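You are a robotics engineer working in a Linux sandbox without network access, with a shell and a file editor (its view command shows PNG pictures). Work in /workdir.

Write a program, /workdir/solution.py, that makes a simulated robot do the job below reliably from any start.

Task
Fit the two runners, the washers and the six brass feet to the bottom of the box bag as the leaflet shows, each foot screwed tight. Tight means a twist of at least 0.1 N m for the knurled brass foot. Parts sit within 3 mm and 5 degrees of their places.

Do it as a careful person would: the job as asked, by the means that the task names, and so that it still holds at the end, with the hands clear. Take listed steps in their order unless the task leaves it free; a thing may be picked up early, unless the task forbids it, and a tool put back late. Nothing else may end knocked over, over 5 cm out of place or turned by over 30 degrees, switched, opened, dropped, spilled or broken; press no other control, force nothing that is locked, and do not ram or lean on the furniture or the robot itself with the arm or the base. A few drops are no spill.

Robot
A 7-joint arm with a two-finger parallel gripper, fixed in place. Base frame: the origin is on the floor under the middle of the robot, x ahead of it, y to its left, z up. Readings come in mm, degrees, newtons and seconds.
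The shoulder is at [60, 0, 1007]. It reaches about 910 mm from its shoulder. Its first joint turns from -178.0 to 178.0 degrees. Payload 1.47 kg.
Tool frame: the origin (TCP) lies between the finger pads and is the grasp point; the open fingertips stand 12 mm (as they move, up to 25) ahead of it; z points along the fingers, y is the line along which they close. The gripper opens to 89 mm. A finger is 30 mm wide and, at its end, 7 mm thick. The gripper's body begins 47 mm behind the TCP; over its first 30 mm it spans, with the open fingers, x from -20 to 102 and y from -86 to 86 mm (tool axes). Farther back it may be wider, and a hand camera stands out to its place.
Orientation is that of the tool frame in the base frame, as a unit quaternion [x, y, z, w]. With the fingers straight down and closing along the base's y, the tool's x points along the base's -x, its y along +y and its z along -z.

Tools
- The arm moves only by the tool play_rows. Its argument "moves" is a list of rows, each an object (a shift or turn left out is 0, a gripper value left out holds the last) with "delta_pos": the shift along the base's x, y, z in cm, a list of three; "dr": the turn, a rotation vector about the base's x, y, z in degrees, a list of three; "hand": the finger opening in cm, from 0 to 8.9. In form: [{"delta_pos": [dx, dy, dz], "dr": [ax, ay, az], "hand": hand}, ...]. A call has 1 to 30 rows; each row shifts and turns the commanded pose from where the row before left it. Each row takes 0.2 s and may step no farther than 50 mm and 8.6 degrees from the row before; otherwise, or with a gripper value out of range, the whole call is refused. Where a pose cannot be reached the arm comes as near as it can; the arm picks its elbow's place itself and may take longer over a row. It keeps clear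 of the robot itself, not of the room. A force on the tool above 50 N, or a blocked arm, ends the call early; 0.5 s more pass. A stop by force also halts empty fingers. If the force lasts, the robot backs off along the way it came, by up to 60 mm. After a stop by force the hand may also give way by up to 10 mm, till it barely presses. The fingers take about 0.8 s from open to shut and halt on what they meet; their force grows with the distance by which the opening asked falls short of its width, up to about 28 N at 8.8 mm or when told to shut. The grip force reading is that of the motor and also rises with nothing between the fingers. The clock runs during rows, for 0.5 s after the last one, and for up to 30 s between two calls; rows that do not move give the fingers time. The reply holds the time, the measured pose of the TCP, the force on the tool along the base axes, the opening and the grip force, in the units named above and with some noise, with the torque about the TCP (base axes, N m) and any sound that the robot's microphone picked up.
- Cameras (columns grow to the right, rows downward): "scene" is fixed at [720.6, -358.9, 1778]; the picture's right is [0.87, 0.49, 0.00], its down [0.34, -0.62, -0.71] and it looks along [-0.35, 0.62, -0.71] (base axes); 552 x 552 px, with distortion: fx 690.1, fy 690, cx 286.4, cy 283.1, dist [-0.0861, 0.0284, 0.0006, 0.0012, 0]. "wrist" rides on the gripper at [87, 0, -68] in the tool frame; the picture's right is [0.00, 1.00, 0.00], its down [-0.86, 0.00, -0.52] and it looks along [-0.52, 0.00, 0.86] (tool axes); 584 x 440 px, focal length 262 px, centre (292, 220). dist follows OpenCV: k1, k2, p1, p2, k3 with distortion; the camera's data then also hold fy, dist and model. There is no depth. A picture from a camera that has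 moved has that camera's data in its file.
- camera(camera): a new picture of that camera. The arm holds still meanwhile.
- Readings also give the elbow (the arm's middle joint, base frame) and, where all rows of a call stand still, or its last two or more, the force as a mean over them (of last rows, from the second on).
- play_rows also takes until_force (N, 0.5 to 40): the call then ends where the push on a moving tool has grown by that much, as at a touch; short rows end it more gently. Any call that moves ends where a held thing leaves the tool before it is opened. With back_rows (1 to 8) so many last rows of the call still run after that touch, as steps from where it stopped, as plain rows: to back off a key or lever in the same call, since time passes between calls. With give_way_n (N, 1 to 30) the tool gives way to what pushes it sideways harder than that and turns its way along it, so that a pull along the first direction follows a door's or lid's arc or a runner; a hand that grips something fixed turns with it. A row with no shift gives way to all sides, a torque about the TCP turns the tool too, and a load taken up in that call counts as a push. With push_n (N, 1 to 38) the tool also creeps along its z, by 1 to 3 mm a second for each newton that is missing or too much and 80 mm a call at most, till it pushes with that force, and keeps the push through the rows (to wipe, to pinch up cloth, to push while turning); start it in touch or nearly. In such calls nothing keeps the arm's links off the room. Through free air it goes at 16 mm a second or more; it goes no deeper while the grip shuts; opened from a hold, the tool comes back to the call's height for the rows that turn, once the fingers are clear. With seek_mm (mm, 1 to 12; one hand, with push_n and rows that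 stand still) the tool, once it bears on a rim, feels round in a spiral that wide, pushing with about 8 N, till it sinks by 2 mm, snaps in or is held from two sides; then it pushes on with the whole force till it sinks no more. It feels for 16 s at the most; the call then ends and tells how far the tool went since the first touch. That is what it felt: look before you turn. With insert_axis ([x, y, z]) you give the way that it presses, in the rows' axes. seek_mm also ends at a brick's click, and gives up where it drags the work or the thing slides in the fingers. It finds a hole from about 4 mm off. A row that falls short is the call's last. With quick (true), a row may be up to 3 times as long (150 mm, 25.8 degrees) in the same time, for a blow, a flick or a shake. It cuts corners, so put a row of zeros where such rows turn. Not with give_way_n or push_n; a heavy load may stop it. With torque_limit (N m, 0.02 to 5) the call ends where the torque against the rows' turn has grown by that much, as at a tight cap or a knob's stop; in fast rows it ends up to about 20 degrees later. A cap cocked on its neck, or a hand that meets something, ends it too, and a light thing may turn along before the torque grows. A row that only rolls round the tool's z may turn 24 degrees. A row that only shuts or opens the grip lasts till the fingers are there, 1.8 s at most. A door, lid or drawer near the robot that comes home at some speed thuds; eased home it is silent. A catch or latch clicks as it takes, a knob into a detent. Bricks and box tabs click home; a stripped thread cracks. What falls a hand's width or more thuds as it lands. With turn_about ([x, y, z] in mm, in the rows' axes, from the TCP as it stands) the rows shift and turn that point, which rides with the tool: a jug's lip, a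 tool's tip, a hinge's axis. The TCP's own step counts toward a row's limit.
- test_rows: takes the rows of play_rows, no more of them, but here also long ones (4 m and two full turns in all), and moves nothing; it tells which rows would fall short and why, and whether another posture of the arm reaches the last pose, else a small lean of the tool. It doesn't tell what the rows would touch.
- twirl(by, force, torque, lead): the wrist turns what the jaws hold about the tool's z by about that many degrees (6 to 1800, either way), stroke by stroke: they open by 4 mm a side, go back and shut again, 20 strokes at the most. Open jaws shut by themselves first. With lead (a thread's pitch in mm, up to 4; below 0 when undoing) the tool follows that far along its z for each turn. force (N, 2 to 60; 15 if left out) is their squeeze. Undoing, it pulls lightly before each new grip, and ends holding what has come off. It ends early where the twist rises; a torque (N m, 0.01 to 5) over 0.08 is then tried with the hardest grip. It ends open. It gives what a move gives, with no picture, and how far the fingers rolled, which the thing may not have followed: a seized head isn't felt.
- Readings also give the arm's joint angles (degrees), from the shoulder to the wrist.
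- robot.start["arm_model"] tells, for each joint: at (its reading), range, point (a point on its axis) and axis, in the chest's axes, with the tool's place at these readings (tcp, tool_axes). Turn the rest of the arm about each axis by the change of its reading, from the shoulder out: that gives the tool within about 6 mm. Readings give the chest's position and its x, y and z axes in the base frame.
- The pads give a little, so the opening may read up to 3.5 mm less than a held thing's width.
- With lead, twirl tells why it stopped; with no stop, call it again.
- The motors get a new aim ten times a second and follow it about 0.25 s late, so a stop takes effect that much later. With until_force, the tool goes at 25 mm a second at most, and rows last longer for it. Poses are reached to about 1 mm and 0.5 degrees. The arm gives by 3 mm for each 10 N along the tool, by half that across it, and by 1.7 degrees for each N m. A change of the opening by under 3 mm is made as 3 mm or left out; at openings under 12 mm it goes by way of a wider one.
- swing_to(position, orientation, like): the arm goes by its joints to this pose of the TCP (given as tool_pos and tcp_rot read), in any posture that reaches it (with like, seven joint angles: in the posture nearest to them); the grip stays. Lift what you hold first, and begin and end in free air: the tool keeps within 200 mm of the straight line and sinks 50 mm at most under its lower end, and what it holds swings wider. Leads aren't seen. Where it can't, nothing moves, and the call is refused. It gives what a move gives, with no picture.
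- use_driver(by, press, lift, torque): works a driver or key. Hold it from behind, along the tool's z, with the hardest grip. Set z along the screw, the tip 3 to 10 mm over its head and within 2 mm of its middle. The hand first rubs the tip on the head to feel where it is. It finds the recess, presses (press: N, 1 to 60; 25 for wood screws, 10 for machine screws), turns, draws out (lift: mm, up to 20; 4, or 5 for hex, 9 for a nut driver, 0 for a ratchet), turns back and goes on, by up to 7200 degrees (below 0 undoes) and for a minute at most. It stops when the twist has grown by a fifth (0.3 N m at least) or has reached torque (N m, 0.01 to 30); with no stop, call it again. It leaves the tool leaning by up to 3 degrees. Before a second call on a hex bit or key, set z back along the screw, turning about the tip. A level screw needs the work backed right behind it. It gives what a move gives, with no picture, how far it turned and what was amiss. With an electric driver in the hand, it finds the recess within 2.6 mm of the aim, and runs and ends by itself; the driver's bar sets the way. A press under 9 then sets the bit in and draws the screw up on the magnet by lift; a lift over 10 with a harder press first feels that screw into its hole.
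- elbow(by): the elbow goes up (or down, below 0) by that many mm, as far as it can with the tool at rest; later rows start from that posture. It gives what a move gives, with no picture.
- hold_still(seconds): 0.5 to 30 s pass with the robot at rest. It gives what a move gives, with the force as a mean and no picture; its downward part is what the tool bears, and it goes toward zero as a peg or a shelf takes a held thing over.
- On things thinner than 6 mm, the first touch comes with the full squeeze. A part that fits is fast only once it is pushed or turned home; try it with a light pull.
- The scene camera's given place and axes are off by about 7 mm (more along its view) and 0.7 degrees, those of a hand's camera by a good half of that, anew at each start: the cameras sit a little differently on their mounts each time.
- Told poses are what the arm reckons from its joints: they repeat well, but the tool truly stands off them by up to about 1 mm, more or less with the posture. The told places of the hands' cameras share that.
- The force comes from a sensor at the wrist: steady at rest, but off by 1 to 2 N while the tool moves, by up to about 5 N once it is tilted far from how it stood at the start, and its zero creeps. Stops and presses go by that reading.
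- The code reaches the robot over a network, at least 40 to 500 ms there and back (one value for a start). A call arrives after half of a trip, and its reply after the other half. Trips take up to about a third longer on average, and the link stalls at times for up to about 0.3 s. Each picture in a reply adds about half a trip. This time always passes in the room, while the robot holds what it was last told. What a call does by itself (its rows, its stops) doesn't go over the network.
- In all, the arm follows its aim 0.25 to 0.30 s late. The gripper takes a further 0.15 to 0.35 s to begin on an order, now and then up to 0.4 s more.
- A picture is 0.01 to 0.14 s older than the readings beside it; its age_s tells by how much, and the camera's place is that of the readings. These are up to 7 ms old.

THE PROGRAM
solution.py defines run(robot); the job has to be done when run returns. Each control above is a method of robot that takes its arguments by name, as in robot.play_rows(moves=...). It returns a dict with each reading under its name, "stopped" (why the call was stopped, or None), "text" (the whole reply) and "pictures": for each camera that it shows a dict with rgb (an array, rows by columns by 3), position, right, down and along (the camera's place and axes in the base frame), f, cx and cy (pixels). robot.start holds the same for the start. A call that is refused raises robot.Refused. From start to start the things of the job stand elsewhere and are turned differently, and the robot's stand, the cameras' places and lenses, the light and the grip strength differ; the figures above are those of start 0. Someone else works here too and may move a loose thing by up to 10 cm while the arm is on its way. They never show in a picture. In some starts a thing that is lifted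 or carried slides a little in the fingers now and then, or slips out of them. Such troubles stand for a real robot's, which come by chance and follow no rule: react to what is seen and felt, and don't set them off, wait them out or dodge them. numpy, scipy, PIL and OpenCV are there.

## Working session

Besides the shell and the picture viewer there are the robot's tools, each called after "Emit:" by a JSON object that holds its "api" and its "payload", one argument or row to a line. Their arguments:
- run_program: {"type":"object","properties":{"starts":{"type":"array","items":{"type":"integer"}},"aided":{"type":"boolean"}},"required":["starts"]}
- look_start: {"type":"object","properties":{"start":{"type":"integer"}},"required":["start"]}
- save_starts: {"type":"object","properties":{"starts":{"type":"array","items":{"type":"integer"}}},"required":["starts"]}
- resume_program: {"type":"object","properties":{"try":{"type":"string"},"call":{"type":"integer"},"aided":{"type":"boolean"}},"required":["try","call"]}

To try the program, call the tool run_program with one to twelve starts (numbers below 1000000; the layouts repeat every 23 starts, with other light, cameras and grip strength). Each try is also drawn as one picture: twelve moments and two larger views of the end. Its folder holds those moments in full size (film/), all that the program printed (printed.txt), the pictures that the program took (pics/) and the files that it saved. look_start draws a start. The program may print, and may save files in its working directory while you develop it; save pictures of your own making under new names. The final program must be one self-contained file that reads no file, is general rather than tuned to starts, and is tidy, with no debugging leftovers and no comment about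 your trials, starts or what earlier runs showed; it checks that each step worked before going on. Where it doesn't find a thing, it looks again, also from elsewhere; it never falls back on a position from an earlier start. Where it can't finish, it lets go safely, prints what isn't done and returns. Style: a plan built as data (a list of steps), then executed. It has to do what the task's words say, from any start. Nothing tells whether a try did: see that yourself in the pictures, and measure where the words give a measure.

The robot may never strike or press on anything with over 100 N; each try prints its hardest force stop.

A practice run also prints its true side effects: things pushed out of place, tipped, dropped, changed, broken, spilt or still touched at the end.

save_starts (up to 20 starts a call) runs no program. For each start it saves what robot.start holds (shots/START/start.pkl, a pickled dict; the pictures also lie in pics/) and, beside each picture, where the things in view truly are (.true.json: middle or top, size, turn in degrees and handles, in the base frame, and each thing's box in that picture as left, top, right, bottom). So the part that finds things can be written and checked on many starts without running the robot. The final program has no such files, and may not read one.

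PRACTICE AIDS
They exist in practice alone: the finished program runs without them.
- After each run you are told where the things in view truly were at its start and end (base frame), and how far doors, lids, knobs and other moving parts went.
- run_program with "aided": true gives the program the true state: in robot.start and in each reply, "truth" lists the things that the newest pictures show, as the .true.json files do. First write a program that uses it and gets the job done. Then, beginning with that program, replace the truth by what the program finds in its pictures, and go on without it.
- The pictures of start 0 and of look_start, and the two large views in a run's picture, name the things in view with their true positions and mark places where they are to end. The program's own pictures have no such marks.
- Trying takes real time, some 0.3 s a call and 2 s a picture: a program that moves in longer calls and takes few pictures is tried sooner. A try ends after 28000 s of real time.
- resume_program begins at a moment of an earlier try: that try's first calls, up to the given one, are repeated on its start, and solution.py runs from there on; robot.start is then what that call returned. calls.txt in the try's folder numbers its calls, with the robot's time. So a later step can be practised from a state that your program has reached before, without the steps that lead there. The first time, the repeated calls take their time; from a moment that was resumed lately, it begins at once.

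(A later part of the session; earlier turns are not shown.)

```bash
cd /workdir; cat src/f_job*
```

```text
# ---------------------------------------------------------------------------------------------
# The job

class Job:
    """The actions of which the plan is made, and what has been learnt on the way."""

    def __init__(self, robot):
        self.arm = Arm(robot)
        self.mount, self.grey = np.zeros(6), np.full(3, 120.0)
        self.frame = self.top = self.planner = None
        self.stock = None       # the loose parts, if they are known
        self.hold = None        # the part between the jaws
        self.visit = None       # the visit on which the hand is, while it is low down
        self.misses = []        # (place, pose) of the tries that came to nothing
        self.unchecked = False  # whether a part was left at the present seat without being seen there
        self.surveys = 0
        self.fitted = []

    # Moving about

    def look(self):
        return View(self.arm.picture(), self.mount, self.grey)

    def rejoin(self):
        """Lay the visit's path through the pose that the hand has. Returns how far up it that is."""
        aim, visit = self.arm.aim, self.visit
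        risen = (aim.place - visit.pose.place)[2] / visit.way[2]
        visit = replace(visit, pose=aim.leant(-risen * visit.nod))
        self.visit = visit.shifted(aim.place - visit.backed(risen).place)
        return risen

    def leave(self):
        """Come back up the way the hand went down."""
        if self.visit:
            risen, visit, self.visit = self.rejoin(), self.visit, None
            self.arm.move(*visit.path(risen, max(visit.length, risen + 5), 28))

    def go(self, pose):
        self.leave()
        if self.arm.contorted:
            self.straighten()
        self.arm.move(*self.route(pose))
        self.arm.lift_elbow()

    def route(self, pose):
        return self.planner.route(self.arm.aim, pose, round(self.arm.width), self.hold)

    def home(self):
        azimuth = self.arm.body.azimuth(self.frame.origin)
        return Pose(self.arm.body.shoulder * [1, 1, 0] + 380 * heading(azimuth) + UP * (CRUISE + 90), azimuth)

    def straighten(self):
        """Bring the arm back to its plain posture, well above the bench."""
        arm, home = self.arm, self.home()
        arm.lift_elbow()
        if arm.contorted:
            if arm.follow(self.route(home)):
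                arm.move(arm.aim.shifted(UP * (home.place - arm.aim.place)[2]))
            arm.lift_elbow()
            with suppress(Refusal):
                arm.swing(home)

    def enter(self, visit, short):
        """Go in along a visit's path until `short` of its pose; where it is tight, by feel."""
        self.go(visit.backed(visit.length))
        if not self.hold and abs(self.arm.width - visit.opening) > 1:
            self.arm.grip(visit.opening)
        self.visit = visit
        self.arm.move(*visit.path(visit.length, short), **({"until_force": 6} if visit.room < 5 else {}))

    def within_reach(self, pose):
        inward = unit((self.arm.body.shoulder - pose.place) * [1, 1, 0])
        while self.arm.body.slack(pose) < 15 and (self.arm.body.shoulder - pose.place) @ inward > 400:
            pose = pose.shifted(10 * inward)
        return pose

    # Finding things

    def hover(self, spot):
        """Look straight down on a spot from high up."""
        azimuth = self.arm.body.azimuth(spot)
        self.arm.swing(self.within_reach(
            Pose(spot * [1, 1, 0] - 70 * heading(azimuth) + UP * LOOKOUT, azimuth, CAMERA_PITCH)))
        return find_leather(self.look())

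    def sightings(self):
        """Patches of leather: in the fixed camera's picture, then on a sweep over the bench."""
        yield max((find_leather(View(picture)) for picture in (self.arm.picture("scene"), self.arm.picture())),
                  key=len)
        for azimuth in (0, -35, 35):
            yield self.hover(self.arm.body.shoulder + 450 * heading(azimuth))

    def find_bag(self):
        """Set up the bench frame from the outline of the bag."""
        self.arm.move(self.arm.aim.shifted(UP * max(LOOKOUT - self.arm.aim.place[2], 0)))
        for leather in self.sightings():
            if len(leather) < 500:
                continue
            leather = self.hover(leather.mean(axis=0))
            if len(leather) < 500:
                continue
            middle, sides, angle = cv2.minAreaRect(leather[:, :2].astype(np.float32))
            if np.allclose(np.sort(sides), np.multiply(BAG_HALF, 2), atol=45):
                azimuth = self.arm.body.azimuth(np.r_[middle, 0])
                across = angle + (90 if sides[0] > sides[1] else 0)
                self.frame = Frame(middle, azimuth + (across - azimuth + 90) % 180 - 90)
                return
        raise Setback("the bag is not seen")

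    def tour(self, stations):
        """Pictures from poses in the bench frame that are above everything."""
        pictures = []
        for *place, yaw, pitch in stations:
            self.arm.move(self.within_reach(Pose(self.frame.world(place), self.frame.yaw + yaw, pitch)))
            pictures.append(self.arm.picture())
            self.arm.lift_elbow()
        return pictures

    def overview(self):
        """Pictures of the whole bench, from other places each time."""
        shift = 30 * heading(135 * self.surveys) * (self.surveys > 0)
        self.surveys += 1
        return self.tour([(*(place + shift), 0, CAMERA_PITCH) for place in OVERVIEW])

    def get_bearings(self):
        """Find the bag, calibrate the hand's camera on its studs and map the bench."""
        self.find_bag()
        far = self.overview()
        self.grey = table_colour([View(picture) for picture in far], self.frame)
        views = [View(picture, grey=self.grey) for picture in far + self.tour(STUD_VIEWS)]
        self.mount, self.frame, self.top = calibrate(views, self.frame)
        self.map(views[:len(far)])

    def map(self, views):
        bench = Grid(self.frame, (-300, 280), (-440, 380), 1.5)
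        parts = [adjust(part, views, 5 * np.eye(3))[0] for kind in STACK for part in detect(views, kind, bench, TABLE)
                 if (np.abs(self.frame.local(part.place)[:2]) > CRADLE_HALF).any()]
        self.planner = Planner(self.arm.body, Terrain(views, self.frame, self.top, parts + self.fitted))
        bag = Grid(self.frame, (-130, 130), (-190, 190), 1.5)
        parts += [part for kind in STACK for part in detect(views, kind, bag, self.top)]
        self.stock = [part for part in parts if not any(part.near(seat) for seat in self.fitted)]

    def choose(self, kind):
        """The loose part to take next: one on the bag, else the outer runner or the clearest part."""
        if self.stock is None or not any(part.kind is kind for part in self.stock):
            self.go(self.home())
            self.arm.grip(WIDE_OPEN)
            self.map([View(picture, self.mount, self.grey) for picture in self.overview()])
        parts = [part for part in self.stock if part.kind is kind]
        if not parts:
            raise Setback(f"no loose {kind.name} is seen")
        return min(parts, key=lambda part: (len(self.missed(part)), not self.planner.terrain.on_bag(part.place),
                                            self.frame.local(part.place)[0] * (kind is RUNNER)))

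    def examine(self, rough):
        """Look closely at a part from two sides. Returns its exact pose, or None if it is not there."""
        views = []
        for pose in self.planner.lookouts(rough, len(self.missed(rough))):
            self.go(pose)
            views.append(self.look())
        return locate(rough, views)

    def missed(self, part):
        return [pose for place, pose in self.misses if norm(place - part.place) < 12]

    # Taking and setting down

    def pick(self, kind):
        """Take a loose part and lift it clear."""
        arm = self.arm
        rough = self.choose(kind)
        shunned = [pose for pose in self.missed(rough) if pose]
        stock, self.stock = self.stock, None
        self.misses.append((rough.place, None))
        self.planner.terrain.take(rough)
        others = [other for other in stock if other is not rough]
        for other in others:
            if not self.planner.terrain.on_bag(other.place):
                self.planner.terrain.put(other)
        self.leave()
        arm.grip(kind.width + GAP)
        part = self.examine(rough)
        if not part:
            raise Setback(f"the {kind.name} is not where it was seen")
        visit = self.planner.grasp(part, shunned)
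        self.enter(visit, 30)
        shift = self.last_look(part)
        part, self.visit = part.nudged(shift), visit.shifted(shift)
        self.misses[-1] = (rough.place, visit.pose)
        short = arm.feel(self.visit.path(30, 0, 2), 5)
        if short > 3:
            raise Setback(f"the fingers met something {short:.0f} mm above the {kind.name}")
        arm.grip(0)
        if abs(arm.width - kind.width) > 3:
            raise Setback(f"the jaws shut to {arm.width:.0f} mm instead of on the {kind.name}")
        self.hold = Hold.of(part, arm.pose)
        self.leave()
        self.check_grip()
        self.misses.pop()
        self.stock = others

    def last_look(self, part):
        """Make sure that the part is still there. Returns how far it is from where it was seen."""
        view = self.look()
        if self.planner.terrain.hides(view.place, part.place):
            return np.zeros(3)
        fit, error, _ = adjust(part, [view], 2 * np.eye(3)[:2], slacks=(6, 1))
        if error > 1.2 or norm(fit.place - part.place) > 4:
            raise Setback(f"the {part.kind.name} has moved")
        return fit.place - part.place

    def check_grip(self):
        if abs(self.arm.width - self.hold.kind.width) > 4:
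            kind, self.hold = self.hold.kind, None
            raise Setback(f"the {kind.name} has slipped out of the fingers")

    def let_go(self):
        self.arm.grip(self.visit.opening)
        self.hold = None

    def set_down(self):
        """Put the held part on the bag, between the studs, from where it can be taken squarely."""
        taken = [part.place for part in self.stock or ()]
        visit = self.planner.resting_place(self.hold, self.top, taken)
        self.enter(visit, 10)
        self.check_grip()
        self.arm.feel(visit.path(10, -3, 1), 2.5)
        part = self.hold.part(self.arm.pose)
        self.let_go()
        self.leave()
        if self.stock is not None:
            place = np.r_[part.place[:2], self.top + part.kind.height / 2]
            self.stock.append(Part(part.kind, place, about_z(bearing(part.turn.apply([1, 0, 0])))))

    # Fitting

    def seat(self, kind, spot):
        """A part as it is to end up."""
        below = sum(other.height for other in STACK[:STACK.index(kind)])
        spot = (spot[0], 0) if kind is RUNNER else spot
        return Part(kind, self.frame.world([*spot, self.top + below + kind.height / 2]),
                    about_z(self.frame.yaw + 90))

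    def ready(self, hold, leeway=1.0):
        """Whether a part is held so that it can go on a stud."""
        if hold.askew:
            return False
        if hold.kind is FOOT:
            return abs(hold.lean) < 3 * leeway and abs(hold.middle[0]) < 1.1 * leeway
        return abs(hold.lean) <= MAX_LEAN + leeway

    def bag_shift(self, view, seat):
        """How far the studs by a seat appear from where the bench frame has them."""
        shifts = []
        for spot in product(STUD_ROWS, STUD_COLUMNS):
            tip = self.frame.world([*spot, self.top + STUD_LENGTH])
            stack = sum(kind.height for kind in STACK
                        if any(self.seat(kind, spot).near(part) for part in self.fitted))
            across, along = np.abs(self.frame.local(tip) - self.frame.local(seat.place))[:2]
            if across > 1 if seat.kind is RUNNER else across + along < 1:
                fit, error, _ = adjust(Part(stud(stack), tip), [view], 2 * np.eye(3)[:2], slacks=(5, 1))
                if error < 1.2:
                    shifts.append(fit.place - tip)
        if not shifts:
            raise Setback("the stud is not where it was")
        return np.median(shifts, axis=0)

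    def line_up(self, seat):
        """Hover over a seat and see how the part lies in the jaws; then aim the visit exactly."""
        arm, kind = self.arm, seat.kind
        self.enter(self.planner.fitting(self.hold, seat), self.top + STUD_LENGTH - seat.bottom + 22)
        self.check_grip()
        view, pose = self.look(), arm.pose
        x, y, z = pose.axes
        held, error, _ = adjust(self.hold.part(pose), [view], [2 * x, 0.5 * y, z], [1.5 * y], slacks=(8, 1))
        if error > 1.2:
            raise Setback(f"the {kind.name} is not seen in the jaws as expected")
        self.hold = Hold.of(held, pose)
        if not self.ready(self.hold, leeway=2.0):
            raise Setback(f"the {kind.name} has slid in the jaws")
        level = replace(self.visit.pose, pitch=self.hold.lean) if kind is RUNNER else self.visit.pose
        goal = seat.place + self.bag_shift(view, seat) + arm.aim.place - pose.place
        self.visit = replace(self.visit, pose=level.bringing(pose.axes @ (held.place - pose.place), goal))

    def lower(self, seat):
        """Put the held part on its stud, as far as it goes without force."""
        kind, entry = seat.kind, self.top + STUD_LENGTH - seat.bottom
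        self.line_up(seat)
        self.arm.move(self.visit.backed(entry + 6), step=12)
        self.arm.feel(self.visit.path(entry + 6, -2, 1), 3)
        if self.rejoin() < entry - 0.3:
            self.arm.settle()
        self.check_grip()
        if self.rejoin() > (3.5 if kind is RUNNER else entry - 0.8):
            raise Setback(f"the {kind.name} does not go on its stud")

    def tighten(self):
        """Screw down the foot that is between the jaws."""
        self.hold = None
        for _ in range(4):
            stopped = self.arm.act("twirl", by=1800, lead=THREAD_PITCH, torque=TORQUE)
            if stopped and "torque" in stopped:
                return
            if stopped:
                raise Setback(f"the foot was not screwed on: {stopped}")
        raise Setback("the foot does not get tight")

    def confirm(self, seat):
        """Rise a little and see that the part sits where it belongs."""
        risen = self.rejoin()
        self.arm.move(*self.visit.path(risen, risen + 25))
        outline = replace(seat, kind=replace(seat.kind, marks=seat.kind.marks[:1]))
        fit, error, _ = adjust(outline, [self.look()], 3 * np.eye(3)[:2], slacks=(8, 1))
        if error > 1.2 or norm(fit.place - seat.place) > 2.5:
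            raise Setback(f"the {seat.kind.name} does not sit in its place")

    def fetch(self, kind):
        """Get a part into the jaws so that it can go on a stud, by way of the bag if need be."""
        for _ in range(5):
            if not self.hold:
                self.pick(kind)
            if self.ready(self.hold):
                return
            self.set_down()
        raise Setback(f"the {kind.name} cannot be taken squarely")

    def resume(self, seat):
        """After a setback at a seat, look what is there. Returns whether the part is in place."""
        part = self.examine(seat)
        if not part or norm((part.place - seat.place)[:2]) > 2.5:
            return False
        if seat.kind is not FOOT:
            return abs(part.place[2] - seat.place[2]) < 2 and part.tilt < 4
        if part.tilt > 20:
            return False
        square = Hold(FOOT, UP * (FINGER_TIP + FOOT.side[0] + FOOT.tips), 0)
        self.enter(self.planner.fitting(square, part), 20)
        if self.arm.feel(self.visit.path(20, 0, 2), 5) > 3:
            raise Setback("the fingers do not get round the foot on its stud")
        self.tighten()
        self.confirm(seat)
        return True

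    def fit(self, kind, spot):
        seat = self.seat(kind, spot)
        if not (self.unchecked and self.resume(seat)):
            self.unchecked = False
            self.fetch(kind)
            self.lower(seat)
            stock, self.stock, self.unchecked = self.stock, None, True
            if kind is FOOT:
                self.tighten()
            else:
                self.let_go()
            self.confirm(seat)
            self.stock = stock
        self.leave()
        self.unchecked = False
        self.fitted.append(seat)
        self.planner.terrain.put(seat)

    def withdraw(self):
        """Set down whatever is still held and take the hand clear."""
        if self.hold:
            self.set_down()
        if self.planner:
            self.go(self.home())

    def recover(self):
        """Free the fingers unless they hold a part, and come up if the hand is low down."""
        if self.hold and abs(self.arm.width - self.hold.kind.width) > 4:
            self.hold = None
        if not self.hold and (self.arm.width < 10 or self.arm.reading["finger_force"] > 10):
            self.arm.grip(np.clip(self.arm.width + GAP, FOOT.width + GAP, WIDE_OPEN))
        self.leave()


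@dataclass(frozen=True)
class Step:
    title: str
    action: object
    arguments: tuple = ()


def make_plan():
    rows = dict(zip(("far", "near"), STUD_ROWS))
    columns = dict(zip(("left", "middle", "right"), STUD_COLUMNS))
    plan = [Step("find the bag and the parts", Job.get_bearings)]
    plan += [Step(f"lay the {row} runner", Job.fit, (RUNNER, (rows[row], 0))) for row in rows]
    for kind, verb in ((WASHER, "put on"), (FOOT, "screw on")):
        plan += [Step(f"{verb} the {row} {column} {kind.name}", Job.fit, (kind, (rows[row], columns[column])))
                 for row, column in product(rows, columns)]
    return plan


def attempt(job, step):
    """Carry out a step, trying again after setbacks. Returns whether it was done."""
    for _ in range(TRIES):
        try:
            job.recover()
            step.action(job, *step.arguments)
            return True
        except Setback as setback:
            print(f"{step.title}: {setback}")
    return False


def run(robot):
    job, plan = Job(robot), make_plan()
    while plan and attempt(job, plan[0]):
        plan.pop(0)
    last = Step("withdraw the hand", Job.withdraw)
    if not attempt(job, last):
        plan.append(last)
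    print("Not done: " + "; ".join(step.title for step in plan) if plan else "The job is done.")
```

```bash
cd /workdir; cat src/a_geometry.py src/e_arm.py
```

```text
"""Fit two runners, six washers and six brass feet to the studs of an upturned box bag.

Lengths are in mm, angles in degrees and forces in N. The bench frame has its origin under the
middle of the bag, x away from the robot and y along the bag, to the left.
"""
from contextlib import suppress
from dataclasses import dataclass, field, replace
from functools import cached_property, lru_cache
from itertools import combinations, islice, product

import cv2
import numpy as np
from scipy import ndimage
from scipy.optimize import differential_evolution, least_squares
from scipy.spatial.transform import Rotation as Rot

# The workplace.
TABLE = 740.0
BOARD = TABLE + 8
PEG_SHOULDER = TABLE + 16
BAG_TOP = TABLE + 123
CRADLE_TOP = TABLE + 62
TALLEST = TABLE + 272
BAG_HALF = (65, 118)
CRADLE_HALF = (83, 135)
LEAFLET_LEAN = 30.0
WALL_GAP = 22.0
STUD_ROWS = (37.0, -37.0)
STUD_COLUMNS = (85.0, 0.0, -85.0)
STUD_LENGTH = 19.0
THREAD_PITCH = 0.8

# The hand, in the tool frame.
FINGER_TIP = 25.0
FINGER_HALF = 15.0
FINGER_THICKNESS = 7.0
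FINGER_LINK = 55.0
WIDE_OPEN = 89.0
CAMERA = np.array([87.0, 0.0, -68.0])
CAMERA_PITCH = 31.0

# The arm: how far the links' axes lie off the lines from joint to joint.
ELBOW_CRANK = 22.9
FOREARM_CRANK = 12.8

GAP = 12.0                  # how much wider than a part the jaws open
PITCH_RANGE = (-30.0, 56.0)
MAX_ROLL = 20.0
MAX_LEAN = 14.0             # of the hand, when it puts a runner or washer on
MIN_GAP = 3.0               # between a finger and the part that it is to take
TIGHT = 20.0                # the cost above which a grasp is searched for more finely
MAX_TWIST = 145.0           # of the last joint
EASY_BEND = 25.0            # of the wrist, which may flip over when it is straight
MIN_BEND = 5.0
CRUISE = BAG_TOP + 77       # a height at which the hand clears the bag
LOOKOUT = TALLEST + 108     # a height at which the arm may swing about
TORQUE = 0.15               # N m
TRIES = 6
UP = np.array([0.0, 0.0, 1.0])

# Places in the bench frame from which the whole bench is seen, and poses close to the studs.
OVERVIEW = [np.array([x, y, TALLEST + 48]) for x, y in
            ((-210, 0), (-210, 190), (30, 190), (80, 0), (30, -250), (-210, -250), (-100, -60))]
STUD_VIEWS = [(-60, 0, CRUISE, 0, 0), (0, 0, CRUISE - 10, -90, 0), (-30, 0, CRUISE - 10, 0, CAMERA_PITCH),
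              (0, 0, CRUISE - 10, 90, 0)]


class Setback(Exception):
    """A try at a step has failed; the step may be tried again."""


class Refusal(Setback):
    """The robot has turned a call down, and nothing has moved."""


# ---------------------------------------------------------------------------------------------
# Geometry

def first(entry):
    return entry[0]


def heading(angle):
    return np.array([np.cos(np.radians(angle)), np.sin(np.radians(angle)), 0.0])


def bearing(vector):
    return np.degrees(np.arctan2(vector[1], vector[0]))


def wrap(angle):
    return (angle + 180) % 360 - 180


def norm(vectors):
    return np.linalg.norm(vectors, axis=-1)


def unit(vectors):
    return vectors / norm(vectors)[..., None]


def about_z(angle):
    return Rot.from_euler("z", angle, degrees=True)


def lathe(*profile, count=32):
    """Points on the rings (radius, height) of a turned body."""
    angles = np.linspace(0, 2 * np.pi, count, endpoint=False)
    return np.vstack([np.c_[r * np.cos(angles), r * np.sin(angles), np.full(count, z)]
                      for r, z in profile])


@dataclass(frozen=True, eq=False)
class Pose:
    """A tool pose: fingers down and camera towards `yaw`; `pitch` lifts the camera's side."""
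    place: np.ndarray
    yaw: float
    pitch: float = 0.0
    roll: float = 0.0

    @classmethod
    def of(cls, place, turn):
        yaw, dip, roll = (turn * Rot.from_quat([1, 0, 0, 0])).as_euler("ZYX", degrees=True)
        return cls(np.array(place, float), yaw, -dip, roll)

    @classmethod
    def read(cls, reading):
        return cls.of(reading["tool_pos"], Rot.from_quat(reading["tcp_rot"]))

    @cached_property
    def turn(self):
        upright = Rot.from_euler("ZYX", [self.yaw, -self.pitch, self.roll], degrees=True)
        return upright * Rot.from_quat([1, 0, 0, 0])

    @cached_property
    def axes(self):
        return self.turn.as_matrix().T

    def world(self, points):
        return self.place + points @ self.axes

    def shifted(self, shift):
        return replace(self, place=self.place + shift)

    def bringing(self, point, goal):
        """The same attitude, placed so that a point of the tool frame lies at `goal`."""
        return self.shifted(goal - self.world(point))

    def leant(self, twist):
        """Turned by a rotation vector about the point between the ends of the pads."""
        if not np.any(twist):
            return self
        pivot = UP * (FINGER_TIP - 5)
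        turned = Pose.of(self.place, Rot.from_rotvec(twist, degrees=True) * self.turn)
        return turned.bringing(pivot, self.world(pivot))


class Frame:
    """The bench frame; heights are the same as in the base frame."""

    def __init__(self, middle, yaw):
        self.origin = np.array([middle[0], middle[1], 0.0])
        self.yaw = yaw
        self.axes = about_z(yaw).as_matrix().T

    def world(self, points):
        return self.origin + np.asarray(points, float) @ self.axes

    def local(self, points):
        return (points - self.origin) @ self.axes.T


class Grid:
    """Square cells on the bench."""

    def __init__(self, frame, xs, ys, cell):
        self.frame, self.cell, self.corner = frame, cell, np.array([xs[0], ys[0]])
        self.x, self.y = np.meshgrid(np.arange(*xs, cell), np.arange(*ys, cell), indexing="ij")
        self.points = frame.world(np.dstack([self.x, self.y, np.zeros(self.x.shape)]))

    def index(self, points):
        return (self.frame.local(points)[..., :2] - self.corner) / self.cell

    def cells(self, points):
        index = np.rint(self.index(points)).astype(int)
        return tuple(np.clip(index[..., k], 0, self.x.shape[k] - 1) for k in (0, 1))

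    def box(self, half, radius=0.0, middle=(0, 0)):
        over = [np.maximum(np.abs(along - at) - size + radius, 0)
                for along, at, size in zip((self.x, self.y), middle, half)]
        return np.hypot(*over) <= radius


# ---------------------------------------------------------------------------------------------
# The parts

@dataclass(frozen=True, eq=False)
class Kind:
    """A sort of part. Its own frame has the origin in its middle and z along its hole."""
    name: str
    width: float        # between the jaws
    height: float
    side: tuple         # heights between which its side is straight
    tips: float         # how far above its underside the fingertips should end
    body: np.ndarray    # points on its surface
    marks: tuple        # (picture layer, points) of each convex shape that shows in pictures


RUNNER_BODY = np.vstack([lathe((13, -4), (13, 4), count=16) + [x, 0, 0] for x in (-92, 0, 92)])
RUNNER_HOLES = tuple(("dark", lathe((3, 4)) + [x, 0, 0]) for x in STUD_COLUMNS)
WASHER_BODY = lathe((12, -2), (12, 2))
FOOT_BODY = lathe((9, -6.75), (9, 3.5), (8.2, 5.4), (4, 6.75))

RUNNER = Kind("runner", 26, 8, (-4, 4), -1.0, RUNNER_BODY, (("tan", RUNNER_BODY), *RUNNER_HOLES))
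WASHER = Kind("washer", 24, 4, (-2, 2), -3.0, WASHER_BODY, (("dark", WASHER_BODY),))
FOOT = Kind("foot", 18, 13.5, (-6.75, 3.5), 2.5, FOOT_BODY, (("knurl", FOOT_BODY),))
STACK = (RUNNER, WASHER, FOOT)


def stud(stack):
    """What shows of a stud above a stack of parts and inside their hole; the origin is its tip."""
    length, sunk = STUD_LENGTH - stack, 1.5 if stack else 0
    body = lathe((2.5, -length - sunk), (2.5, -2), (1, 0))
    return Kind("stud", 5, length, (-length, -2), 0, body, (("brass", body),))


@dataclass(frozen=True, eq=False)
class Part:
    kind: Kind
    place: np.ndarray
    turn: Rot = Rot.identity()

    @property
    def axis(self):
        return self.turn.apply(UP)

    @property
    def tilt(self):
        return np.degrees(np.arccos(np.clip(self.axis[2], -1, 1)))

    @cached_property
    def body(self):
        return self.place + self.turn.apply(self.kind.body)

    @property
    def bottom(self):
        return self.body[:, 2].min()

    @property
    def top(self):
        return self.body[:, 2].max()

    def near(self, other):
        return self.kind is other.kind and norm(self.place - other.place) < 8

    def marks(self):
        return [(cue, self.place + self.turn.apply(points)) for cue, points in self.kind.marks]

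    def nudged(self, shift, twist=(0, 0, 0)):
        return Part(self.kind, self.place + shift, Rot.from_rotvec(twist, degrees=True) * self.turn)


@dataclass(frozen=True, eq=False)
class Hold:
    """A part between the jaws: its middle in the tool frame, and the pitch that sets it upright."""
    kind: Kind
    middle: np.ndarray
    lean: float
    askew: bool = False     # taken with the jaws at a slant, so that it may not lie flat on the pads

    @classmethod
    def of(cls, part, pose):
        """The hold after the jaws have shut, pushing the part along its support to their middle."""
        across = pose.axes[1] * [1, 1, 0]
        offset = part.place - pose.place
        offset = offset - across * (pose.axes[1] @ offset) / (across @ across)
        x, _, z = pose.axes @ part.axis
        return cls(part.kind, pose.axes @ offset, np.degrees(np.arctan2(x, -z)), abs(pose.roll) > 2)

    def part(self, pose):
        level = Pose(np.zeros(3), 0, self.lean)
        return Part(self.kind, pose.world(self.middle), pose.turn * level.turn.inv())


# ---------------------------------------------------------------------------------------------
# The arm

class Arm:
    """Moves the tool and keeps track of the pose that it was last told to take."""

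    def __init__(self, robot):
        self.robot, self.reading = robot, robot.start
        self.body = Body(robot.start)
        self.aim = self.pose

    @property
    def pose(self):
        return Pose.read(self.reading)

    @property
    def width(self):
        return self.reading["grip_width"]

    @property
    def contorted(self):
        """Whether the posture has drifted far from the plain one."""
        joints = self.reading["joint angles"]
        return abs(joints[2]) > 50 or abs(joints[4]) > 90 or joints[5] < 10

    def call(self, name, **arguments):
        try:
            reply = getattr(self.robot, name)(**arguments)
        except self.robot.Refused as refusal:
            raise Refusal(f"{name} was refused: {refusal}") from None
        if "tool_pos" in reply:
            self.reading = reply
        return reply

    def act(self, name, **arguments):
        """A call that leaves the tool where it sees fit. Returns why it stopped, if it did."""
        stopped = self.call(name, **arguments)["stopped"]
        self.aim = self.pose
        return stopped

    def play(self, rows, **options):
        """Play rows that should end at the aim. Returns why the arm stopped short of it, if it did."""
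        for done in range(0, len(rows), 30):
            stopped = self.call("play_rows", moves=rows[done:done + 30], **options)["stopped"]
            if stopped:
                self.aim = self.pose
                return stopped
        miss = norm(self.pose.place - self.aim.place)
        if miss > 0.8 or np.degrees((self.pose.turn * self.aim.turn.inv()).magnitude()) > 0.5:
            self.aim = self.pose
        return "it fell short" if miss > 4 else None

    def follow(self, corners, step=35, **options):
        """Go through poses in straight lines. Returns why the arm stopped, if it did."""
        poses = [self.aim]
        for corner in corners:
            poses += self.body.between(poses[-1], corner, step)
        rows = [{"delta_pos": ((b.place - a.place) / 10).tolist(),
                 "dr": (b.turn * a.turn.inv()).as_rotvec(degrees=True).tolist()}
                for a, b in zip(poses, poses[1:])]
        self.aim = poses[-1]
        return self.play(rows + [{}, {}, {}], **options)

    def move(self, *corners, **options):
        stopped = self.follow(corners, **options)
        if stopped:
            raise Setback(f"the arm was stopped: {stopped}")

    def feel(self, path, force):
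        """Creep along closely spaced poses until something is touched. Returns how far short it ended."""
        way = unit(path[-1].place - self.aim.place)
        self.follow(path, until_force=force)
        return (path[-1].place - self.pose.place) @ way

    def settle(self):
        """Press down lightly and give way to the sides, so that a stud centres the hole that is on it."""
        return self.act("play_rows", moves=[{}] * 14, push_n=3, give_way_n=1.5, insert_axis=[0, 0, -1])

    def lift_elbow(self):
        """The elbow drifts aside as the arm moves about; the plans take it to be at its highest."""
        if abs(self.reading["joint angles"][2]) > 20:
            self.act("elbow", by=300)

    def grip(self, opening):
        self.play([{"hand": opening / 10}, {}, {}])

    def swing(self, goal):
        """Go to a pose by the joints, into the plain elbow-up posture."""
        stopped = self.act("swing_to", position=goal.place.tolist(),
                           orientation=goal.turn.as_quat().tolist(), like=self.body.posture(goal).tolist())
        if stopped:
            raise Setback(f"the arm was stopped: {stopped}")
        self.act("hold_still", seconds=0.5)

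    def picture(self, camera="wrist"):
        return self.call("camera", camera=camera)["pictures"][camera]
```

```bash
cd /workdir; cat src/c_terrain.py src/d_planning.py
```

```text
# ---------------------------------------------------------------------------------------------
# Obstacles

def patch(shape, corners, margin):
    """A mask of the convex hull of some (column, row) points, grown by a margin."""
    mask = np.zeros(shape, np.uint8)
    cv2.fillConvexPoly(mask, cv2.convexHull(np.rint(corners).astype(np.int32)), 1)
    return cv2.dilate(mask, disc(2 * margin)) > 0


class Terrain:
    """Heights of everything on the bench: what is not seen to be free counts as taken."""

    def __init__(self, views, frame, top, parts):
        self.grid = Grid(frame, (-252, 420), (-560, 460), 2.0)
        self.height = np.full(self.grid.x.shape, TALLEST)
        self.fields = None
        for view in views:
            self.carve(view, parts)
        self.edge = self.find_edge(views)
        self.add_leaflet()
        self.add_bag(top)
        self.height[(self.grid.y > self.edge - 8) | (self.grid.x == self.grid.x.min())] = TABLE
        self.height[self.grid.y > self.edge + WALL_GAP] = 2000
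        for part in parts:
            self.put(part)

    def find_edge(self, views):
        """The table's edge by the wall: a step into shadow that runs all along the bench."""
        strip = Grid(self.grid.frame, (-240, 100), (200, 460), 2.0)
        steps = []
        for view in views:
            light = view.sample(view.tones(1.0)[2], strip.points + UP * TABLE)
            shown = view.shows(strip.points + UP * TABLE)
            steps.append(np.ma.array(light[:, 2:] - light[:, :-2], mask=~(shown[:, 2:] & shown[:, :-2])))
        return strip.y[0, 1 + np.ma.median(np.ma.vstack(steps), axis=0).argmin()]

    def carve(self, view, parts):
        """A line of sight that ends on the table, a board or a part passes over whatever is below."""
        table, low = view.floors()
        for part in parts:
            if view.shows(part.place):
                low |= patch(low.shape, view.project(part.body), 4)
        for level in np.arange(TABLE, TALLEST, 8):
            doubtful = self.height > level
            seen = view.lookup(low if level > TABLE else table, self.grid.points[doubtful] + UP * level)
            self.height[doubtful] = np.where(seen, level, self.height[doubtful])

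    def add_leaflet(self):
        """The leaflet leans back from the front edge of the large hidden patch behind the bag."""
        x, y = self.grid.x, self.grid.y
        hidden = ndimage.binary_opening((self.height > TABLE) & (x > CRADLE_HALF[0] + 10) & (y < self.edge),
                                        np.ones((15, 15)))
        labels, count = ndimage.label(hidden)
        if not count:
            return
        sheet = labels == 1 + np.bincount(labels.ravel())[1:].argmax()
        ys, xs = y[0, sheet.any(0)], x[sheet.argmax(0), 0][sheet.any(0)]
        gap = len(ys) // 4
        slope = np.median((xs[gap:] - xs[:-gap]) / (ys[gap:] - ys[:-gap]))
        offset = np.median(xs - slope * ys)
        ends = (ys + slope * xs)[np.abs(xs - slope * ys - offset) < 5]
        behind, along = x - slope * y - offset, y + slope * x
        under = (behind > -6) & (along > ends.min() - 6) & (along < ends.max() + 6)
        rise = 8 * np.ceil(np.maximum(behind + 2, 0) / np.tan(np.radians(LEAFLET_LEAN)) / 8)
        self.height[under] = np.minimum(TABLE + rise, TALLEST)[under]

    def add_bag(self, top):
        box, height = self.grid.box, self.height
        beside = box(np.add(CRADLE_HALF, 30))
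        height[beside & (self.grid.x < CRADLE_HALF[0] + 10)] = np.minimum(
            height[beside & (self.grid.x < CRADLE_HALF[0] + 10)], TABLE + 24)
        height[box(CRADLE_HALF)] = CRADLE_TOP
        height[box((6, 90), middle=(-BAG_HALF[0], 0))] = top - 24
        height[box(BAG_HALF, 15)] = top
        for spot in product(STUD_ROWS, STUD_COLUMNS):
            height[box((3, 3), middle=spot)] = top + STUD_LENGTH

    def under(self, part, margin):
        self.fields = None
        return patch(self.height.shape, np.column_stack(self.grid.cells(part.body)[::-1]), margin)

    def put(self, part):
        mask = self.under(part, 0)
        self.height[mask] = np.maximum(self.height[mask], 2 * np.ceil(part.top / 2))

    def take(self, part):
        """Clear the place where a part lies, down to the table or board under it."""
        if not self.on_bag(part.place):
            mask = self.under(part, 2) & ~self.grid.box(CRADLE_HALF) & (self.grid.y <= self.edge)
            level = TABLE if part.bottom < TABLE + 4 else BOARD
            self.height[mask] = np.minimum(self.height[mask], level)

    def on_bag(self, point):
        return (np.abs(self.grid.frame.local(point)[:2]) < BAG_HALF).all()

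    def level(self, points):
        return self.height[self.grid.cells(points)]

    def hides(self, eye, point):
        line = point + np.linspace(25, 300, 56)[:, None] * unit(eye - point)
        return (self.level(line) > line[:, 2])[line[:, 2] < eye[2]].any()

    def room(self, points):
        """The least sideways distance from the points to anything taller; below 0 inside it."""
        if self.fields is None:
            self.levels = np.r_[0, np.unique(self.height)[:-1]]
            self.fields = np.array([self.distances(self.height > level) for level in self.levels])
        layer = np.searchsorted(self.levels, points[..., 2], side="right") - 1
        return ndimage.map_coordinates(self.fields, [layer, *self.grid.index(points).T],
                                       order=1, mode="nearest").min()

    def distances(self, taken):
        outside, inside = (np.minimum(cv2.distanceTransform(mask.astype(np.uint8), cv2.DIST_L2, 5), 30)
                           for mask in (~taken, taken))
        return ((outside - inside + taken - 0.5) * self.grid.cell).astype(np.float32)


def loft(*sections, spacing):
    """Points on a skin stretched over closed outlines that have equally many corners."""
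    points = []
    for near, far in zip(map(np.array, sections), map(np.array, sections[1:])):
        for share in np.linspace(0, 1, int(norm(far - near).max() / spacing) + 2):
            ring = near + share * (far - near)
            points += [np.linspace(a, b, int(norm(b - a) / spacing) + 1, endpoint=False)
                       for a, b in zip(ring, np.roll(ring, 1, axis=0))]
    return np.vstack(points)


def oblong(z, xs, ys):
    return [(xs[i], ys[j], z) for i, j in ((0, 0), (0, 1), (1, 1), (1, 0))]


def octagon(z, thick, thin, wide):
    half = [(-thin, wide), (thin, wide), (thick, 15), (thick, -15)]
    return [(sign * x, sign * y, z) for sign in (1, -1) for x, y in half]


HOUSING = np.vstack([
    loft(octagon(-48, 19, 16, 48), octagon(-78, 33, 21, 52), octagon(-150, 38, 24, 48), spacing=8),
    loft(oblong(-82, (-56.5, -30), (-15, 15)), oblong(-120, (-56.5, -30), (-15, 15)), spacing=7),
    loft(oblong(-63, (76, 98), (-13, 13)), oblong(-76, (70, 104), (-13, 13)),
         oblong(-98, (78, 104), (-13, 13)), spacing=8),
    np.linspace((75, 0, -85), (35, 0, -120), 8),
    lathe(*[(40, z) for z in range(-150, -290, -20)], count=16)])


def retreat(opening):
    """How far the fingers draw back on their links as the jaws open."""
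    return FINGER_LINK - np.sqrt(FINGER_LINK ** 2 - (opening / 2 - 9) ** 2)


@lru_cache(512)
def fingers(opening):
    """Points on both fingers and, apart from them, on their knuckles."""
    inner, back, across = opening / 2, retreat(opening), (-FINGER_HALF, FINGER_HALF)
    finger = loft(oblong(FINGER_TIP - back, across, (inner, inner + FINGER_THICKNESS)),
                  oblong(-22 - back, across, (inner, inner + 13)), spacing=5)
    knuckle = loft(oblong(-24 - back, (-7, 7), (inner, inner + 14)),
                   oblong(-46 - back, (-7, 7), (inner, min(inner + 49, 86))),
                   oblong(-74, (-7, 7), (inner, 54)), spacing=8)
    return [np.vstack([points, points * [1, -1, 1]]) for points in (finger, knuckle)]


class Body:
    """What the arm can reach, and the space that its hand and wrist take up."""

    def __init__(self, start):
        model = start["arm_model"]
        joints, tool_z = np.array(model["point"]), np.array(model["tool_axes"][2])
        self.shoulder = start["chest position"] + joints[1] @ np.array(start["chest axes"])
        self.upper_arm, self.forearm = norm(joints[3] - joints[1]), norm(joints[5] - joints[3])
        self.hand_length = (model["tcp"] - joints[5]) @ tool_z
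        self.wrist_offset = norm(np.cross(model["tcp"] - joints[5], tool_z))

    def azimuth(self, place):
        return bearing(place - self.shoulder)

    def twist(self, pose):
        """Roughly the angle of the last joint."""
        return wrap(self.azimuth(pose.place) - pose.yaw)

    def between(self, start, goal, step):
        """Poses on the straight way to a goal; the yaw goes round where the last joint allows."""
        swing = (wrap(self.azimuth(goal.place) - self.azimuth(start.place))
                 - self.twist(goal) + self.twist(start))
        turns = np.array([swing, goal.pitch - start.pitch, goal.roll - start.roll])
        count = int(max(norm(goal.place - start.place) / step, norm(turns) / 7.5)) + 1
        return [Pose(start.place + share * (goal.place - start.place),
                     *(share * turns + [start.yaw, start.pitch, start.roll]))
                for share in np.arange(1, count + 1) / count]

    def wrist(self, pose):
        along = pose.axes[2]
        heel = pose.place - self.hand_length * along
        inward = self.shoulder - heel
        return heel + self.wrist_offset * unit(inward - (inward @ along) * along)

    def slack(self, pose):
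        """How far the wrist is from its outer and inner limits."""
        stretch = norm(self.wrist(pose) - self.shoulder)
        return min(self.upper_arm + self.forearm - stretch, stretch - 150)

    def posture(self, pose):
        """Roughly the joint angles with the elbow at its highest."""
        def corner(a, b, opposite):
            return np.degrees(np.arccos(np.clip((a * a + b * b - opposite ** 2) / (2 * a * b), -1, 1)))

        reach = self.wrist(pose) - self.shoulder
        outward, stretch = heading(bearing(reach)), norm(reach)
        forearm = (np.degrees(np.arctan2(reach @ outward, -reach[2]))
                   - corner(self.forearm, stretch, self.upper_arm) - FOREARM_CRANK)
        elbow = 180 + ELBOW_CRANK - corner(self.upper_arm, self.forearm, stretch)
        hand = np.degrees(np.arctan2(pose.axes[2] @ outward, -pose.axes[2, 2]))
        return np.array([bearing(reach), 180 - elbow - forearm, 0, elbow, 0, forearm - hand, self.twist(pose)])

    def points(self, pose, opening):
        """Points on the hand and the wrist; all but the fingers are lowered by a margin."""
        finger, knuckle = fingers(opening)
        wrist = self.wrist(pose)
        inward = unit(self.shoulder - wrist)
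        right = unit(np.cross(UP, inward))
        forearm = [wrist + back * inward + side * right - (48 - 0.2 * max(back, 0)) * UP
                   for back in range(-40, 130, 20) for side in range(-45, 106, 15)]
        rest = np.vstack([pose.world(knuckle), pose.world(HOUSING), forearm])
        return np.vstack([pose.world(finger), rest - 4 * UP])


# ---------------------------------------------------------------------------------------------
# Planning

@dataclass(frozen=True, eq=False)
class Visit:
    """A pose low down and the path by which the hand leaves it, with the room along that path."""
    pose: Pose
    opening: float
    way: np.ndarray = field(default_factory=UP.copy)
    curl: np.ndarray = 0.0
    nod: np.ndarray = 0.0
    room: float = np.inf

    def backed(self, distance):
        return self.pose.shifted(self.way * distance + self.curl * distance ** 2).leant(self.nod * distance)

    @property
    def length(self):
        return max(CRUISE - self.pose.place[2], 40) / self.way[2]

    def path(self, start, end, step=12):
        return [self.backed(at) for at in np.linspace(start, end, int(abs(end - start) / step) + 2)[1:]]

    def shifted(self, shift):
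        return replace(self, pose=self.pose.shifted(shift))


def penalty(room):
    return 2 * max(8 - room, 0) + 6 * max(2 - room, 0) + 20 * max(-room, 0)


def refine(cost, start, spread, seed):
    """The option of least cost within `spread` of `start`."""
    found = differential_evolution(lambda share: min(cost(start + spread * share), 1e4), [(-1, 1)] * len(start),
                                   x0=np.zeros(len(start)), popsize=8, maxiter=45, polish=False, seed=seed)
    return start + spread * found.x


def lowest_tip(pose, opening):
    return pose.world(fingers(opening)[0])[:, 2].min()


def releases(hold):
    """The ways to set a held part down, as (cost, pitch), the best first.

    It may be left to fall through a small tilt. A foot that cannot be turned upright in one go is
    laid on its side or, failing that, left upside down.
    """
    options = []
    for (turned, allowed, cost), sign in product(((0, 35, 0), (90, 16, 50), (180, 10, 100)), (1, -1)):
        goal = hold.lean + sign * turned
        for pitch in {*np.clip(goal + np.array([0, -8, 8, -16, 16, -24, 24, -32, 32]), *PITCH_RANGE)}:
            release = Pose(np.zeros(3), 0, pitch)
            drop = hold.part(release).bottom - lowest_tip(release, hold.kind.width)
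            if abs(goal - pitch) <= {FOOT: allowed, WASHER: 8, RUNNER: 0}[hold.kind] and drop <= 7:
                options.append((cost + 0.4 * abs(goal - pitch) + max(drop - 1, 0), pitch))
    return sorted(set(options))


class Planner:
    """Chooses poses and paths that the arm can reach and that keep clear of the terrain."""

    def __init__(self, body, terrain):
        self.body, self.terrain, self.frame = body, terrain, terrain.grid.frame

    def reaches(self, pose, spare=0.2, least_bend=MIN_BEND):
        *_, bend, twist = self.body.posture(pose)
        return self.body.slack(pose) >= spare and bend >= least_bend and abs(twist) <= MAX_TWIST

    def strain(self, pose):
        """What speaks against a pose for the arm's sake: stretched, cramped, straight or twisted."""
        *_, bend, twist = self.body.posture(pose)
        cramped = 320 - min(norm(self.body.wrist(pose) - self.body.shoulder),
                            norm((pose.place - self.body.shoulder)[:2]))
        return (0.3 * max(12 - self.body.slack(pose), 0) + 0.1 * max(cramped, 0)
                + 0.3 * max(EASY_BEND - bend, 0) + 0.01 * abs(twist))

    def room(self, poses, opening, hold=None):
        least = np.inf
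        for pose in poses:
            points = self.body.points(pose, opening)
            if hold:
                points = np.vstack([points, hold.part(pose).body + 2 * UP])
            least = min(least, self.terrain.room(points))
        return least

    def route(self, start, goal, opening, hold):
        """The most direct of a few ways to the goal that has room enough."""
        def raised(pose):
            return pose.shifted(UP * max(CRUISE - pose.place[2], 0))

        def over_bag(pose):
            return Pose(self.frame.world([-30, 0, CRUISE + 20]), pose.yaw)

        def merit(corners):
            poses = [pose for leg in zip([start] + corners, corners) for pose in self.body.between(*leg, 20)]
            if any(self.body.slack(pose) < 0 for pose in poses[1:]):
                return -np.inf
            return min(self.room(poses, opening, hold), enough)

        enough = min(25, self.room([start, goal], opening, hold) - 2)
        up, down = raised(start), raised(goal)
        routes = [[], [up, down], [up, replace(up, place=down.place), down],
                  [up, replace(down, place=up.place), down], [up, over_bag(up), over_bag(down), down]]
        best = max(([*corners, goal] for corners in routes), key=merit)
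        if merit(best) < min(enough, 3):
            raise Setback("there is no free way")
        return best

    def visit(self, pose, opening, hold=None):
        """The roomiest way in to a pose; at full stretch it has to curl towards the robot."""
        inward = unit((self.body.shoulder - pose.place) * [1, 1, 0])
        ways = (-pose.axes[2], unit(UP - pose.axes[2]), UP)
        best, most = Visit(pose, opening, room=-np.inf), min(self.room([pose], opening, hold), 12)
        for curl, way in product((0, 1 / 1100, 1 / 500), ways):
            visit = Visit(pose, opening, way, curl * inward)
            poses = [pose] + visit.path(0, visit.length, 10)
            if best.room < most and all(self.reaches(pose) for pose in poses):
                visit = replace(visit, room=min(self.room(poses, opening, hold), most))
                best = max(best, visit, key=lambda visit: visit.room)
        return best

    def sights(self, part, tries):
        """Poses from which the camera has a close, free view of a part, the best first; others each try."""
        options = sorted(product((175, 215, 260, 320), (0.47, 0.85), range(0, 360, 45), (0, 45, -45, 90, -90),
                                 (CAMERA_PITCH, 10, 50)),
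                         key=lambda option: option[0] * (1 + option[1]) + abs(option[3]) + abs(option[4] - 31))
        for height, slant, side, yaw, pitch in options:
            sight = UP + slant * heading(self.frame.yaw + 90 + side + 110 * tries)
            eye = part.place + height * sight
            pose = Pose(eye, self.frame.yaw + yaw, pitch).bringing(CAMERA, eye)
            seen = (part.body - eye) @ replace(pose, pitch=pitch - CAMERA_PITCH).axes.T
            ahead, aside = (seen[:, :2] / seen[:, 2:]).T
            if (ahead.min() > -0.08 and ahead.max() < 0.7 and np.abs(aside).max() < 0.95
                    and self.reaches(pose, 30, EASY_BEND) and self.strain(pose) < 4
                    and not any(self.terrain.hides(eye, point) for point in part.body[::len(part.body) // 9])
                    and self.room([pose, pose.shifted(UP * 40)], part.kind.width + GAP) >= 20):
                yield sight, pose

    def lookouts(self, part, tries):
        """Two poses from which the camera sees a part closely, from different sides."""
        for apart in (0.6, 0.3):
            sights = self.sights(part, tries)
            for sight, pose in islice(sights, 1):
                for other_sight, other_pose in sights:
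                    if norm(sight - other_sight) > apart:
                        return pose, other_pose
        raise Setback(f"the {part.kind.name} cannot be looked at closely")

    def finger_pose(self, part, yaw, pitch, roll, offset, *gaps):
        """The pose that puts the pads beside a part, `offset` from their middle, as low as is wanted."""
        kind = part.kind
        pose = Pose(part.place, yaw, pitch, roll).bringing(np.array([offset, -np.diff(gaps)[0] / 2, 0]), part.place)
        tips = np.multiply((-1, 1), np.add(gaps, kind.width / 2 + 2))
        floors = self.terrain.level(part.place + np.outer(tips, pose.axes[1]))
        wanted = -7.0 if roll else kind.tips if part.tilt < 12 and not pitch else min(kind.tips, 1.0)
        wanted -= retreat(kind.width + np.ptp(gaps)) * (np.ptp(gaps) > GAP)
        low = max(part.bottom + wanted, min(max(part.bottom, floors.min()), floors.max()) + 1.0)
        lowest = min(lowest_tip(pose, kind.width), lowest_tip(pose, kind.width + sum(gaps)))
        return pose.shifted(pose.axes[2] * (low - lowest) / pose.axes[2, 2])

    def grip_cost(self, part, pose):
        """How poor a grip is: little of the part on a pad, or awkward to set down."""
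        hold, kind = Hold.of(part, pose), part.kind
        across = np.cross(part.axis, pose.axes[1])
        line = np.linspace(*kind.side, 24)[:, None] * part.axis
        strip = np.stack([line - 2 * across, line + 2 * across]) @ pose.axes.T
        flank = pose.axes @ np.cross(across, part.axis) * kind.width / 2
        met = pose.axes @ (part.place - pose.place)
        touches = np.array([hold.middle - flank, hold.middle + flank,
                            met + np.sign(met[1]) * flank + UP * retreat(kind.width + 2 * abs(met[1]))])
        points = strip + touches[:, None, None]
        share = ((np.abs(points[..., 0]) < FINGER_HALF - 1) & (points[..., 2] < FINGER_TIP)).all(1).mean(1).min()
        ways = releases(hold)
        return 8 * (1 - share) + 100 * max(0.55 - share, 0) + ways[0][0] if share >= 0.3 and ways else np.inf

    def grasp_options(self, part):
        """Grasps as (yaw, pitch, roll, offset, gap, gap), and how far they may be varied.

        With unequal gaps the nearer finger draws the part away from what stands beside it.
        """
        yaws, spread = self.frame.yaw + np.arange(0, 360, 15), np.array([15, 12, 10, 6, 16, 16])
        pitches, offsets = (0, 2, 5, 8, 12, 16, 22, 30, 38, 44, 50, -5, -10, -15, -20, -28), (0, -6, -12, 6, 12)
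        slants = [(roll, GAP / 2, GAP / 2) for roll in (0, 7, -7, 13, -13, 18, -18)] + [(0, MIN_GAP, MIN_GAP)]
        if part.kind is WASHER:
            spread[4:] = 3
        else:
            slants += [(0, *gaps[::order]) for gaps in ((4, 24), (4, 44)) for order in (1, -1)]
        if part.kind is RUNNER:
            yaws, pitches, offsets = bearing(part.turn.apply([1, 0, 0])) + np.array([0, 180]), (0, 8, -8), (0,)
            spread[[0, 3]] = 0
        elif 12 < part.tilt < 168:
            yaws, spread[0] = bearing(part.axis) + np.array([0, 180]), 20
        return [np.array([yaw, pitch, roll, offset, *gaps])
                for yaw, pitch, (roll, *gaps), offset in product(yaws, pitches, slants, offsets)], spread

    def grasp(self, part, shunned):
        """The best visit that takes the part, avoiding attitudes that have failed on it."""
        width = part.kind.width
        detour = 40 if self.terrain.on_bag(part.place) and part.tilt < 12 else 6

        def plainness(option):
            yaw, pitch, roll, offset, *gaps = option
            regrip = roll or abs(pitch) > MAX_LEAN or part.kind is FOOT and (pitch or offset)
            tried = sum(abs(wrap(yaw - pose.yaw)) < 25 and abs(pitch - pose.pitch) < 6 for pose in shunned)
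            return (0.15 * abs(pitch) + 0.5 * abs(roll) + 0.2 * abs(offset) + detour * bool(regrip)
                    + 30 * tried
                    + sum(max(0.7 * (GAP / 2 - gap), 0.09 * (gap - GAP / 2)) for gap in gaps))

        def pose_of(option):
            """The pose, the opening, and the room that the jaws find as they draw the part along."""
            pose = self.finger_pose(part, *option)
            shut = self.room([pose], width, Hold.of(part, pose)) if np.ptp(option[4:]) > GAP else np.inf
            return pose, round(width + option[4:].sum(), 1), shut + 2

        def cost(option, bound=np.inf):
            """What speaks against the final pose; infinite once it is known to exceed the bound."""
            if min(option[4:]) < MIN_GAP or width + sum(option[4:]) > WIDE_OPEN or abs(option[2]) > MAX_ROLL:
                return np.inf
            pose, opening, shut = pose_of(option)
            beyond = max(1 - self.body.slack(pose), 0)
            if not self.reaches(pose, -10):
                return np.inf
            total = (plainness(option) + self.strain(pose) + 30 * beyond
                     + penalty(min(self.room([pose], opening), shut)))
            return total + self.grip_cost(part, pose) if total < bound else np.inf

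        def way_in(option):
            pose, opening, shut = pose_of(option)
            visit = self.visit(pose, opening)
            loss = penalty(visit.room) - penalty(min(self.room([pose], opening), shut))
            return cost(option) + max(loss, 0), replace(visit, room=min(visit.room, shut))

        options, spread = self.grasp_options(part)
        best, ranked = (np.inf, None), []
        for option in sorted(options, key=plainness):
            if plainness(option) >= best[0]:
                break
            ranked.append((cost(option, best[0] + 20), option))
            if ranked[-1][0] < best[0]:
                best = min(best, way_in(option), key=first)
        if best[0] > TIGHT and (not best[1] or best[1].room < 6):
            starts = []
            for worth, option in sorted(ranked, key=first):
                if worth < np.inf and all(abs(wrap(option[0] - other[0])) > 20 for other in starts):
                    starts.append(option)
            best = min([best] + [way_in(refine(cost, start, spread, len(shunned))) for start in starts[:3]],
                       key=first)
        if not best[1] or best[1].room < -1.5:
            raise Setback(f"the {part.kind.name} cannot be reached where it lies")
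        return best[1]

    def fitting(self, hold, seat):
        """A visit that brings the held part straight down to its seat; at full stretch the hand leans back."""
        back = heading(self.body.azimuth(seat.place) - 90)
        turns = (90, -90) if hold.kind is RUNNER else range(-180, 180, 15)
        poses = [Pose(seat.place, self.frame.yaw + turn, 0 if hold.kind is FOOT else hold.lean) for turn in turns]
        for lean, nod in [(0, 0), *product(np.arange(0, 5, 0.25), [0.07])]:
            visits = [Visit(pose.leant(lean * back).bringing(hold.middle, seat.place), hold.kind.width + GAP,
                            nod=nod * back) for pose in poses]
            visits = [visit for visit in visits if all(self.reaches(visit.backed(at), 1.5) for at in (0, 50))]
            if visits:
                return min(visits, key=lambda visit: penalty(self.room([visit.backed(20)], visit.opening))
                           + 3 * self.strain(visit.pose))
        raise Setback(f"the {hold.kind.name}'s stud cannot be reached")

    def resting_place(self, hold, top, taken):
        """A visit that sets the held part down on the bag, in the lane between the studs."""
        kind, best = hold.kind, (np.inf, None)
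        yaws = (90, -90) if kind is RUNNER else range(0, 360, 30)
        spots = [self.frame.world([-5 * (kind is RUNNER), y, top]) for y in (-42.5, 42.5, 0)]
        for (cost, pitch), spot, yaw, gap in product(releases(hold), spots, yaws, (GAP, 2 * MIN_GAP)):
            pose = Pose(spot, self.frame.yaw + yaw, pitch).bringing(hold.middle, spot)
            pose = pose.shifted(UP * (top - min(hold.part(pose).bottom, lowest_tip(pose, kind.width) - 0.5)))
            cost += self.strain(pose) + 0.3 * (GAP - gap) + 100 * any(norm((at - spot)[:2]) < 40 for at in taken)
            if self.reaches(pose) and cost + penalty(self.room([pose], kind.width + gap, hold)) < best[0]:
                visit = self.visit(pose, kind.width + gap, hold)
                best = min(best, (cost + penalty(visit.room), visit), key=first)
        if not best[1] or best[1].room < -1.5:
            raise Setback(f"there is nowhere to set the {kind.name} down")
        return best[1]
```

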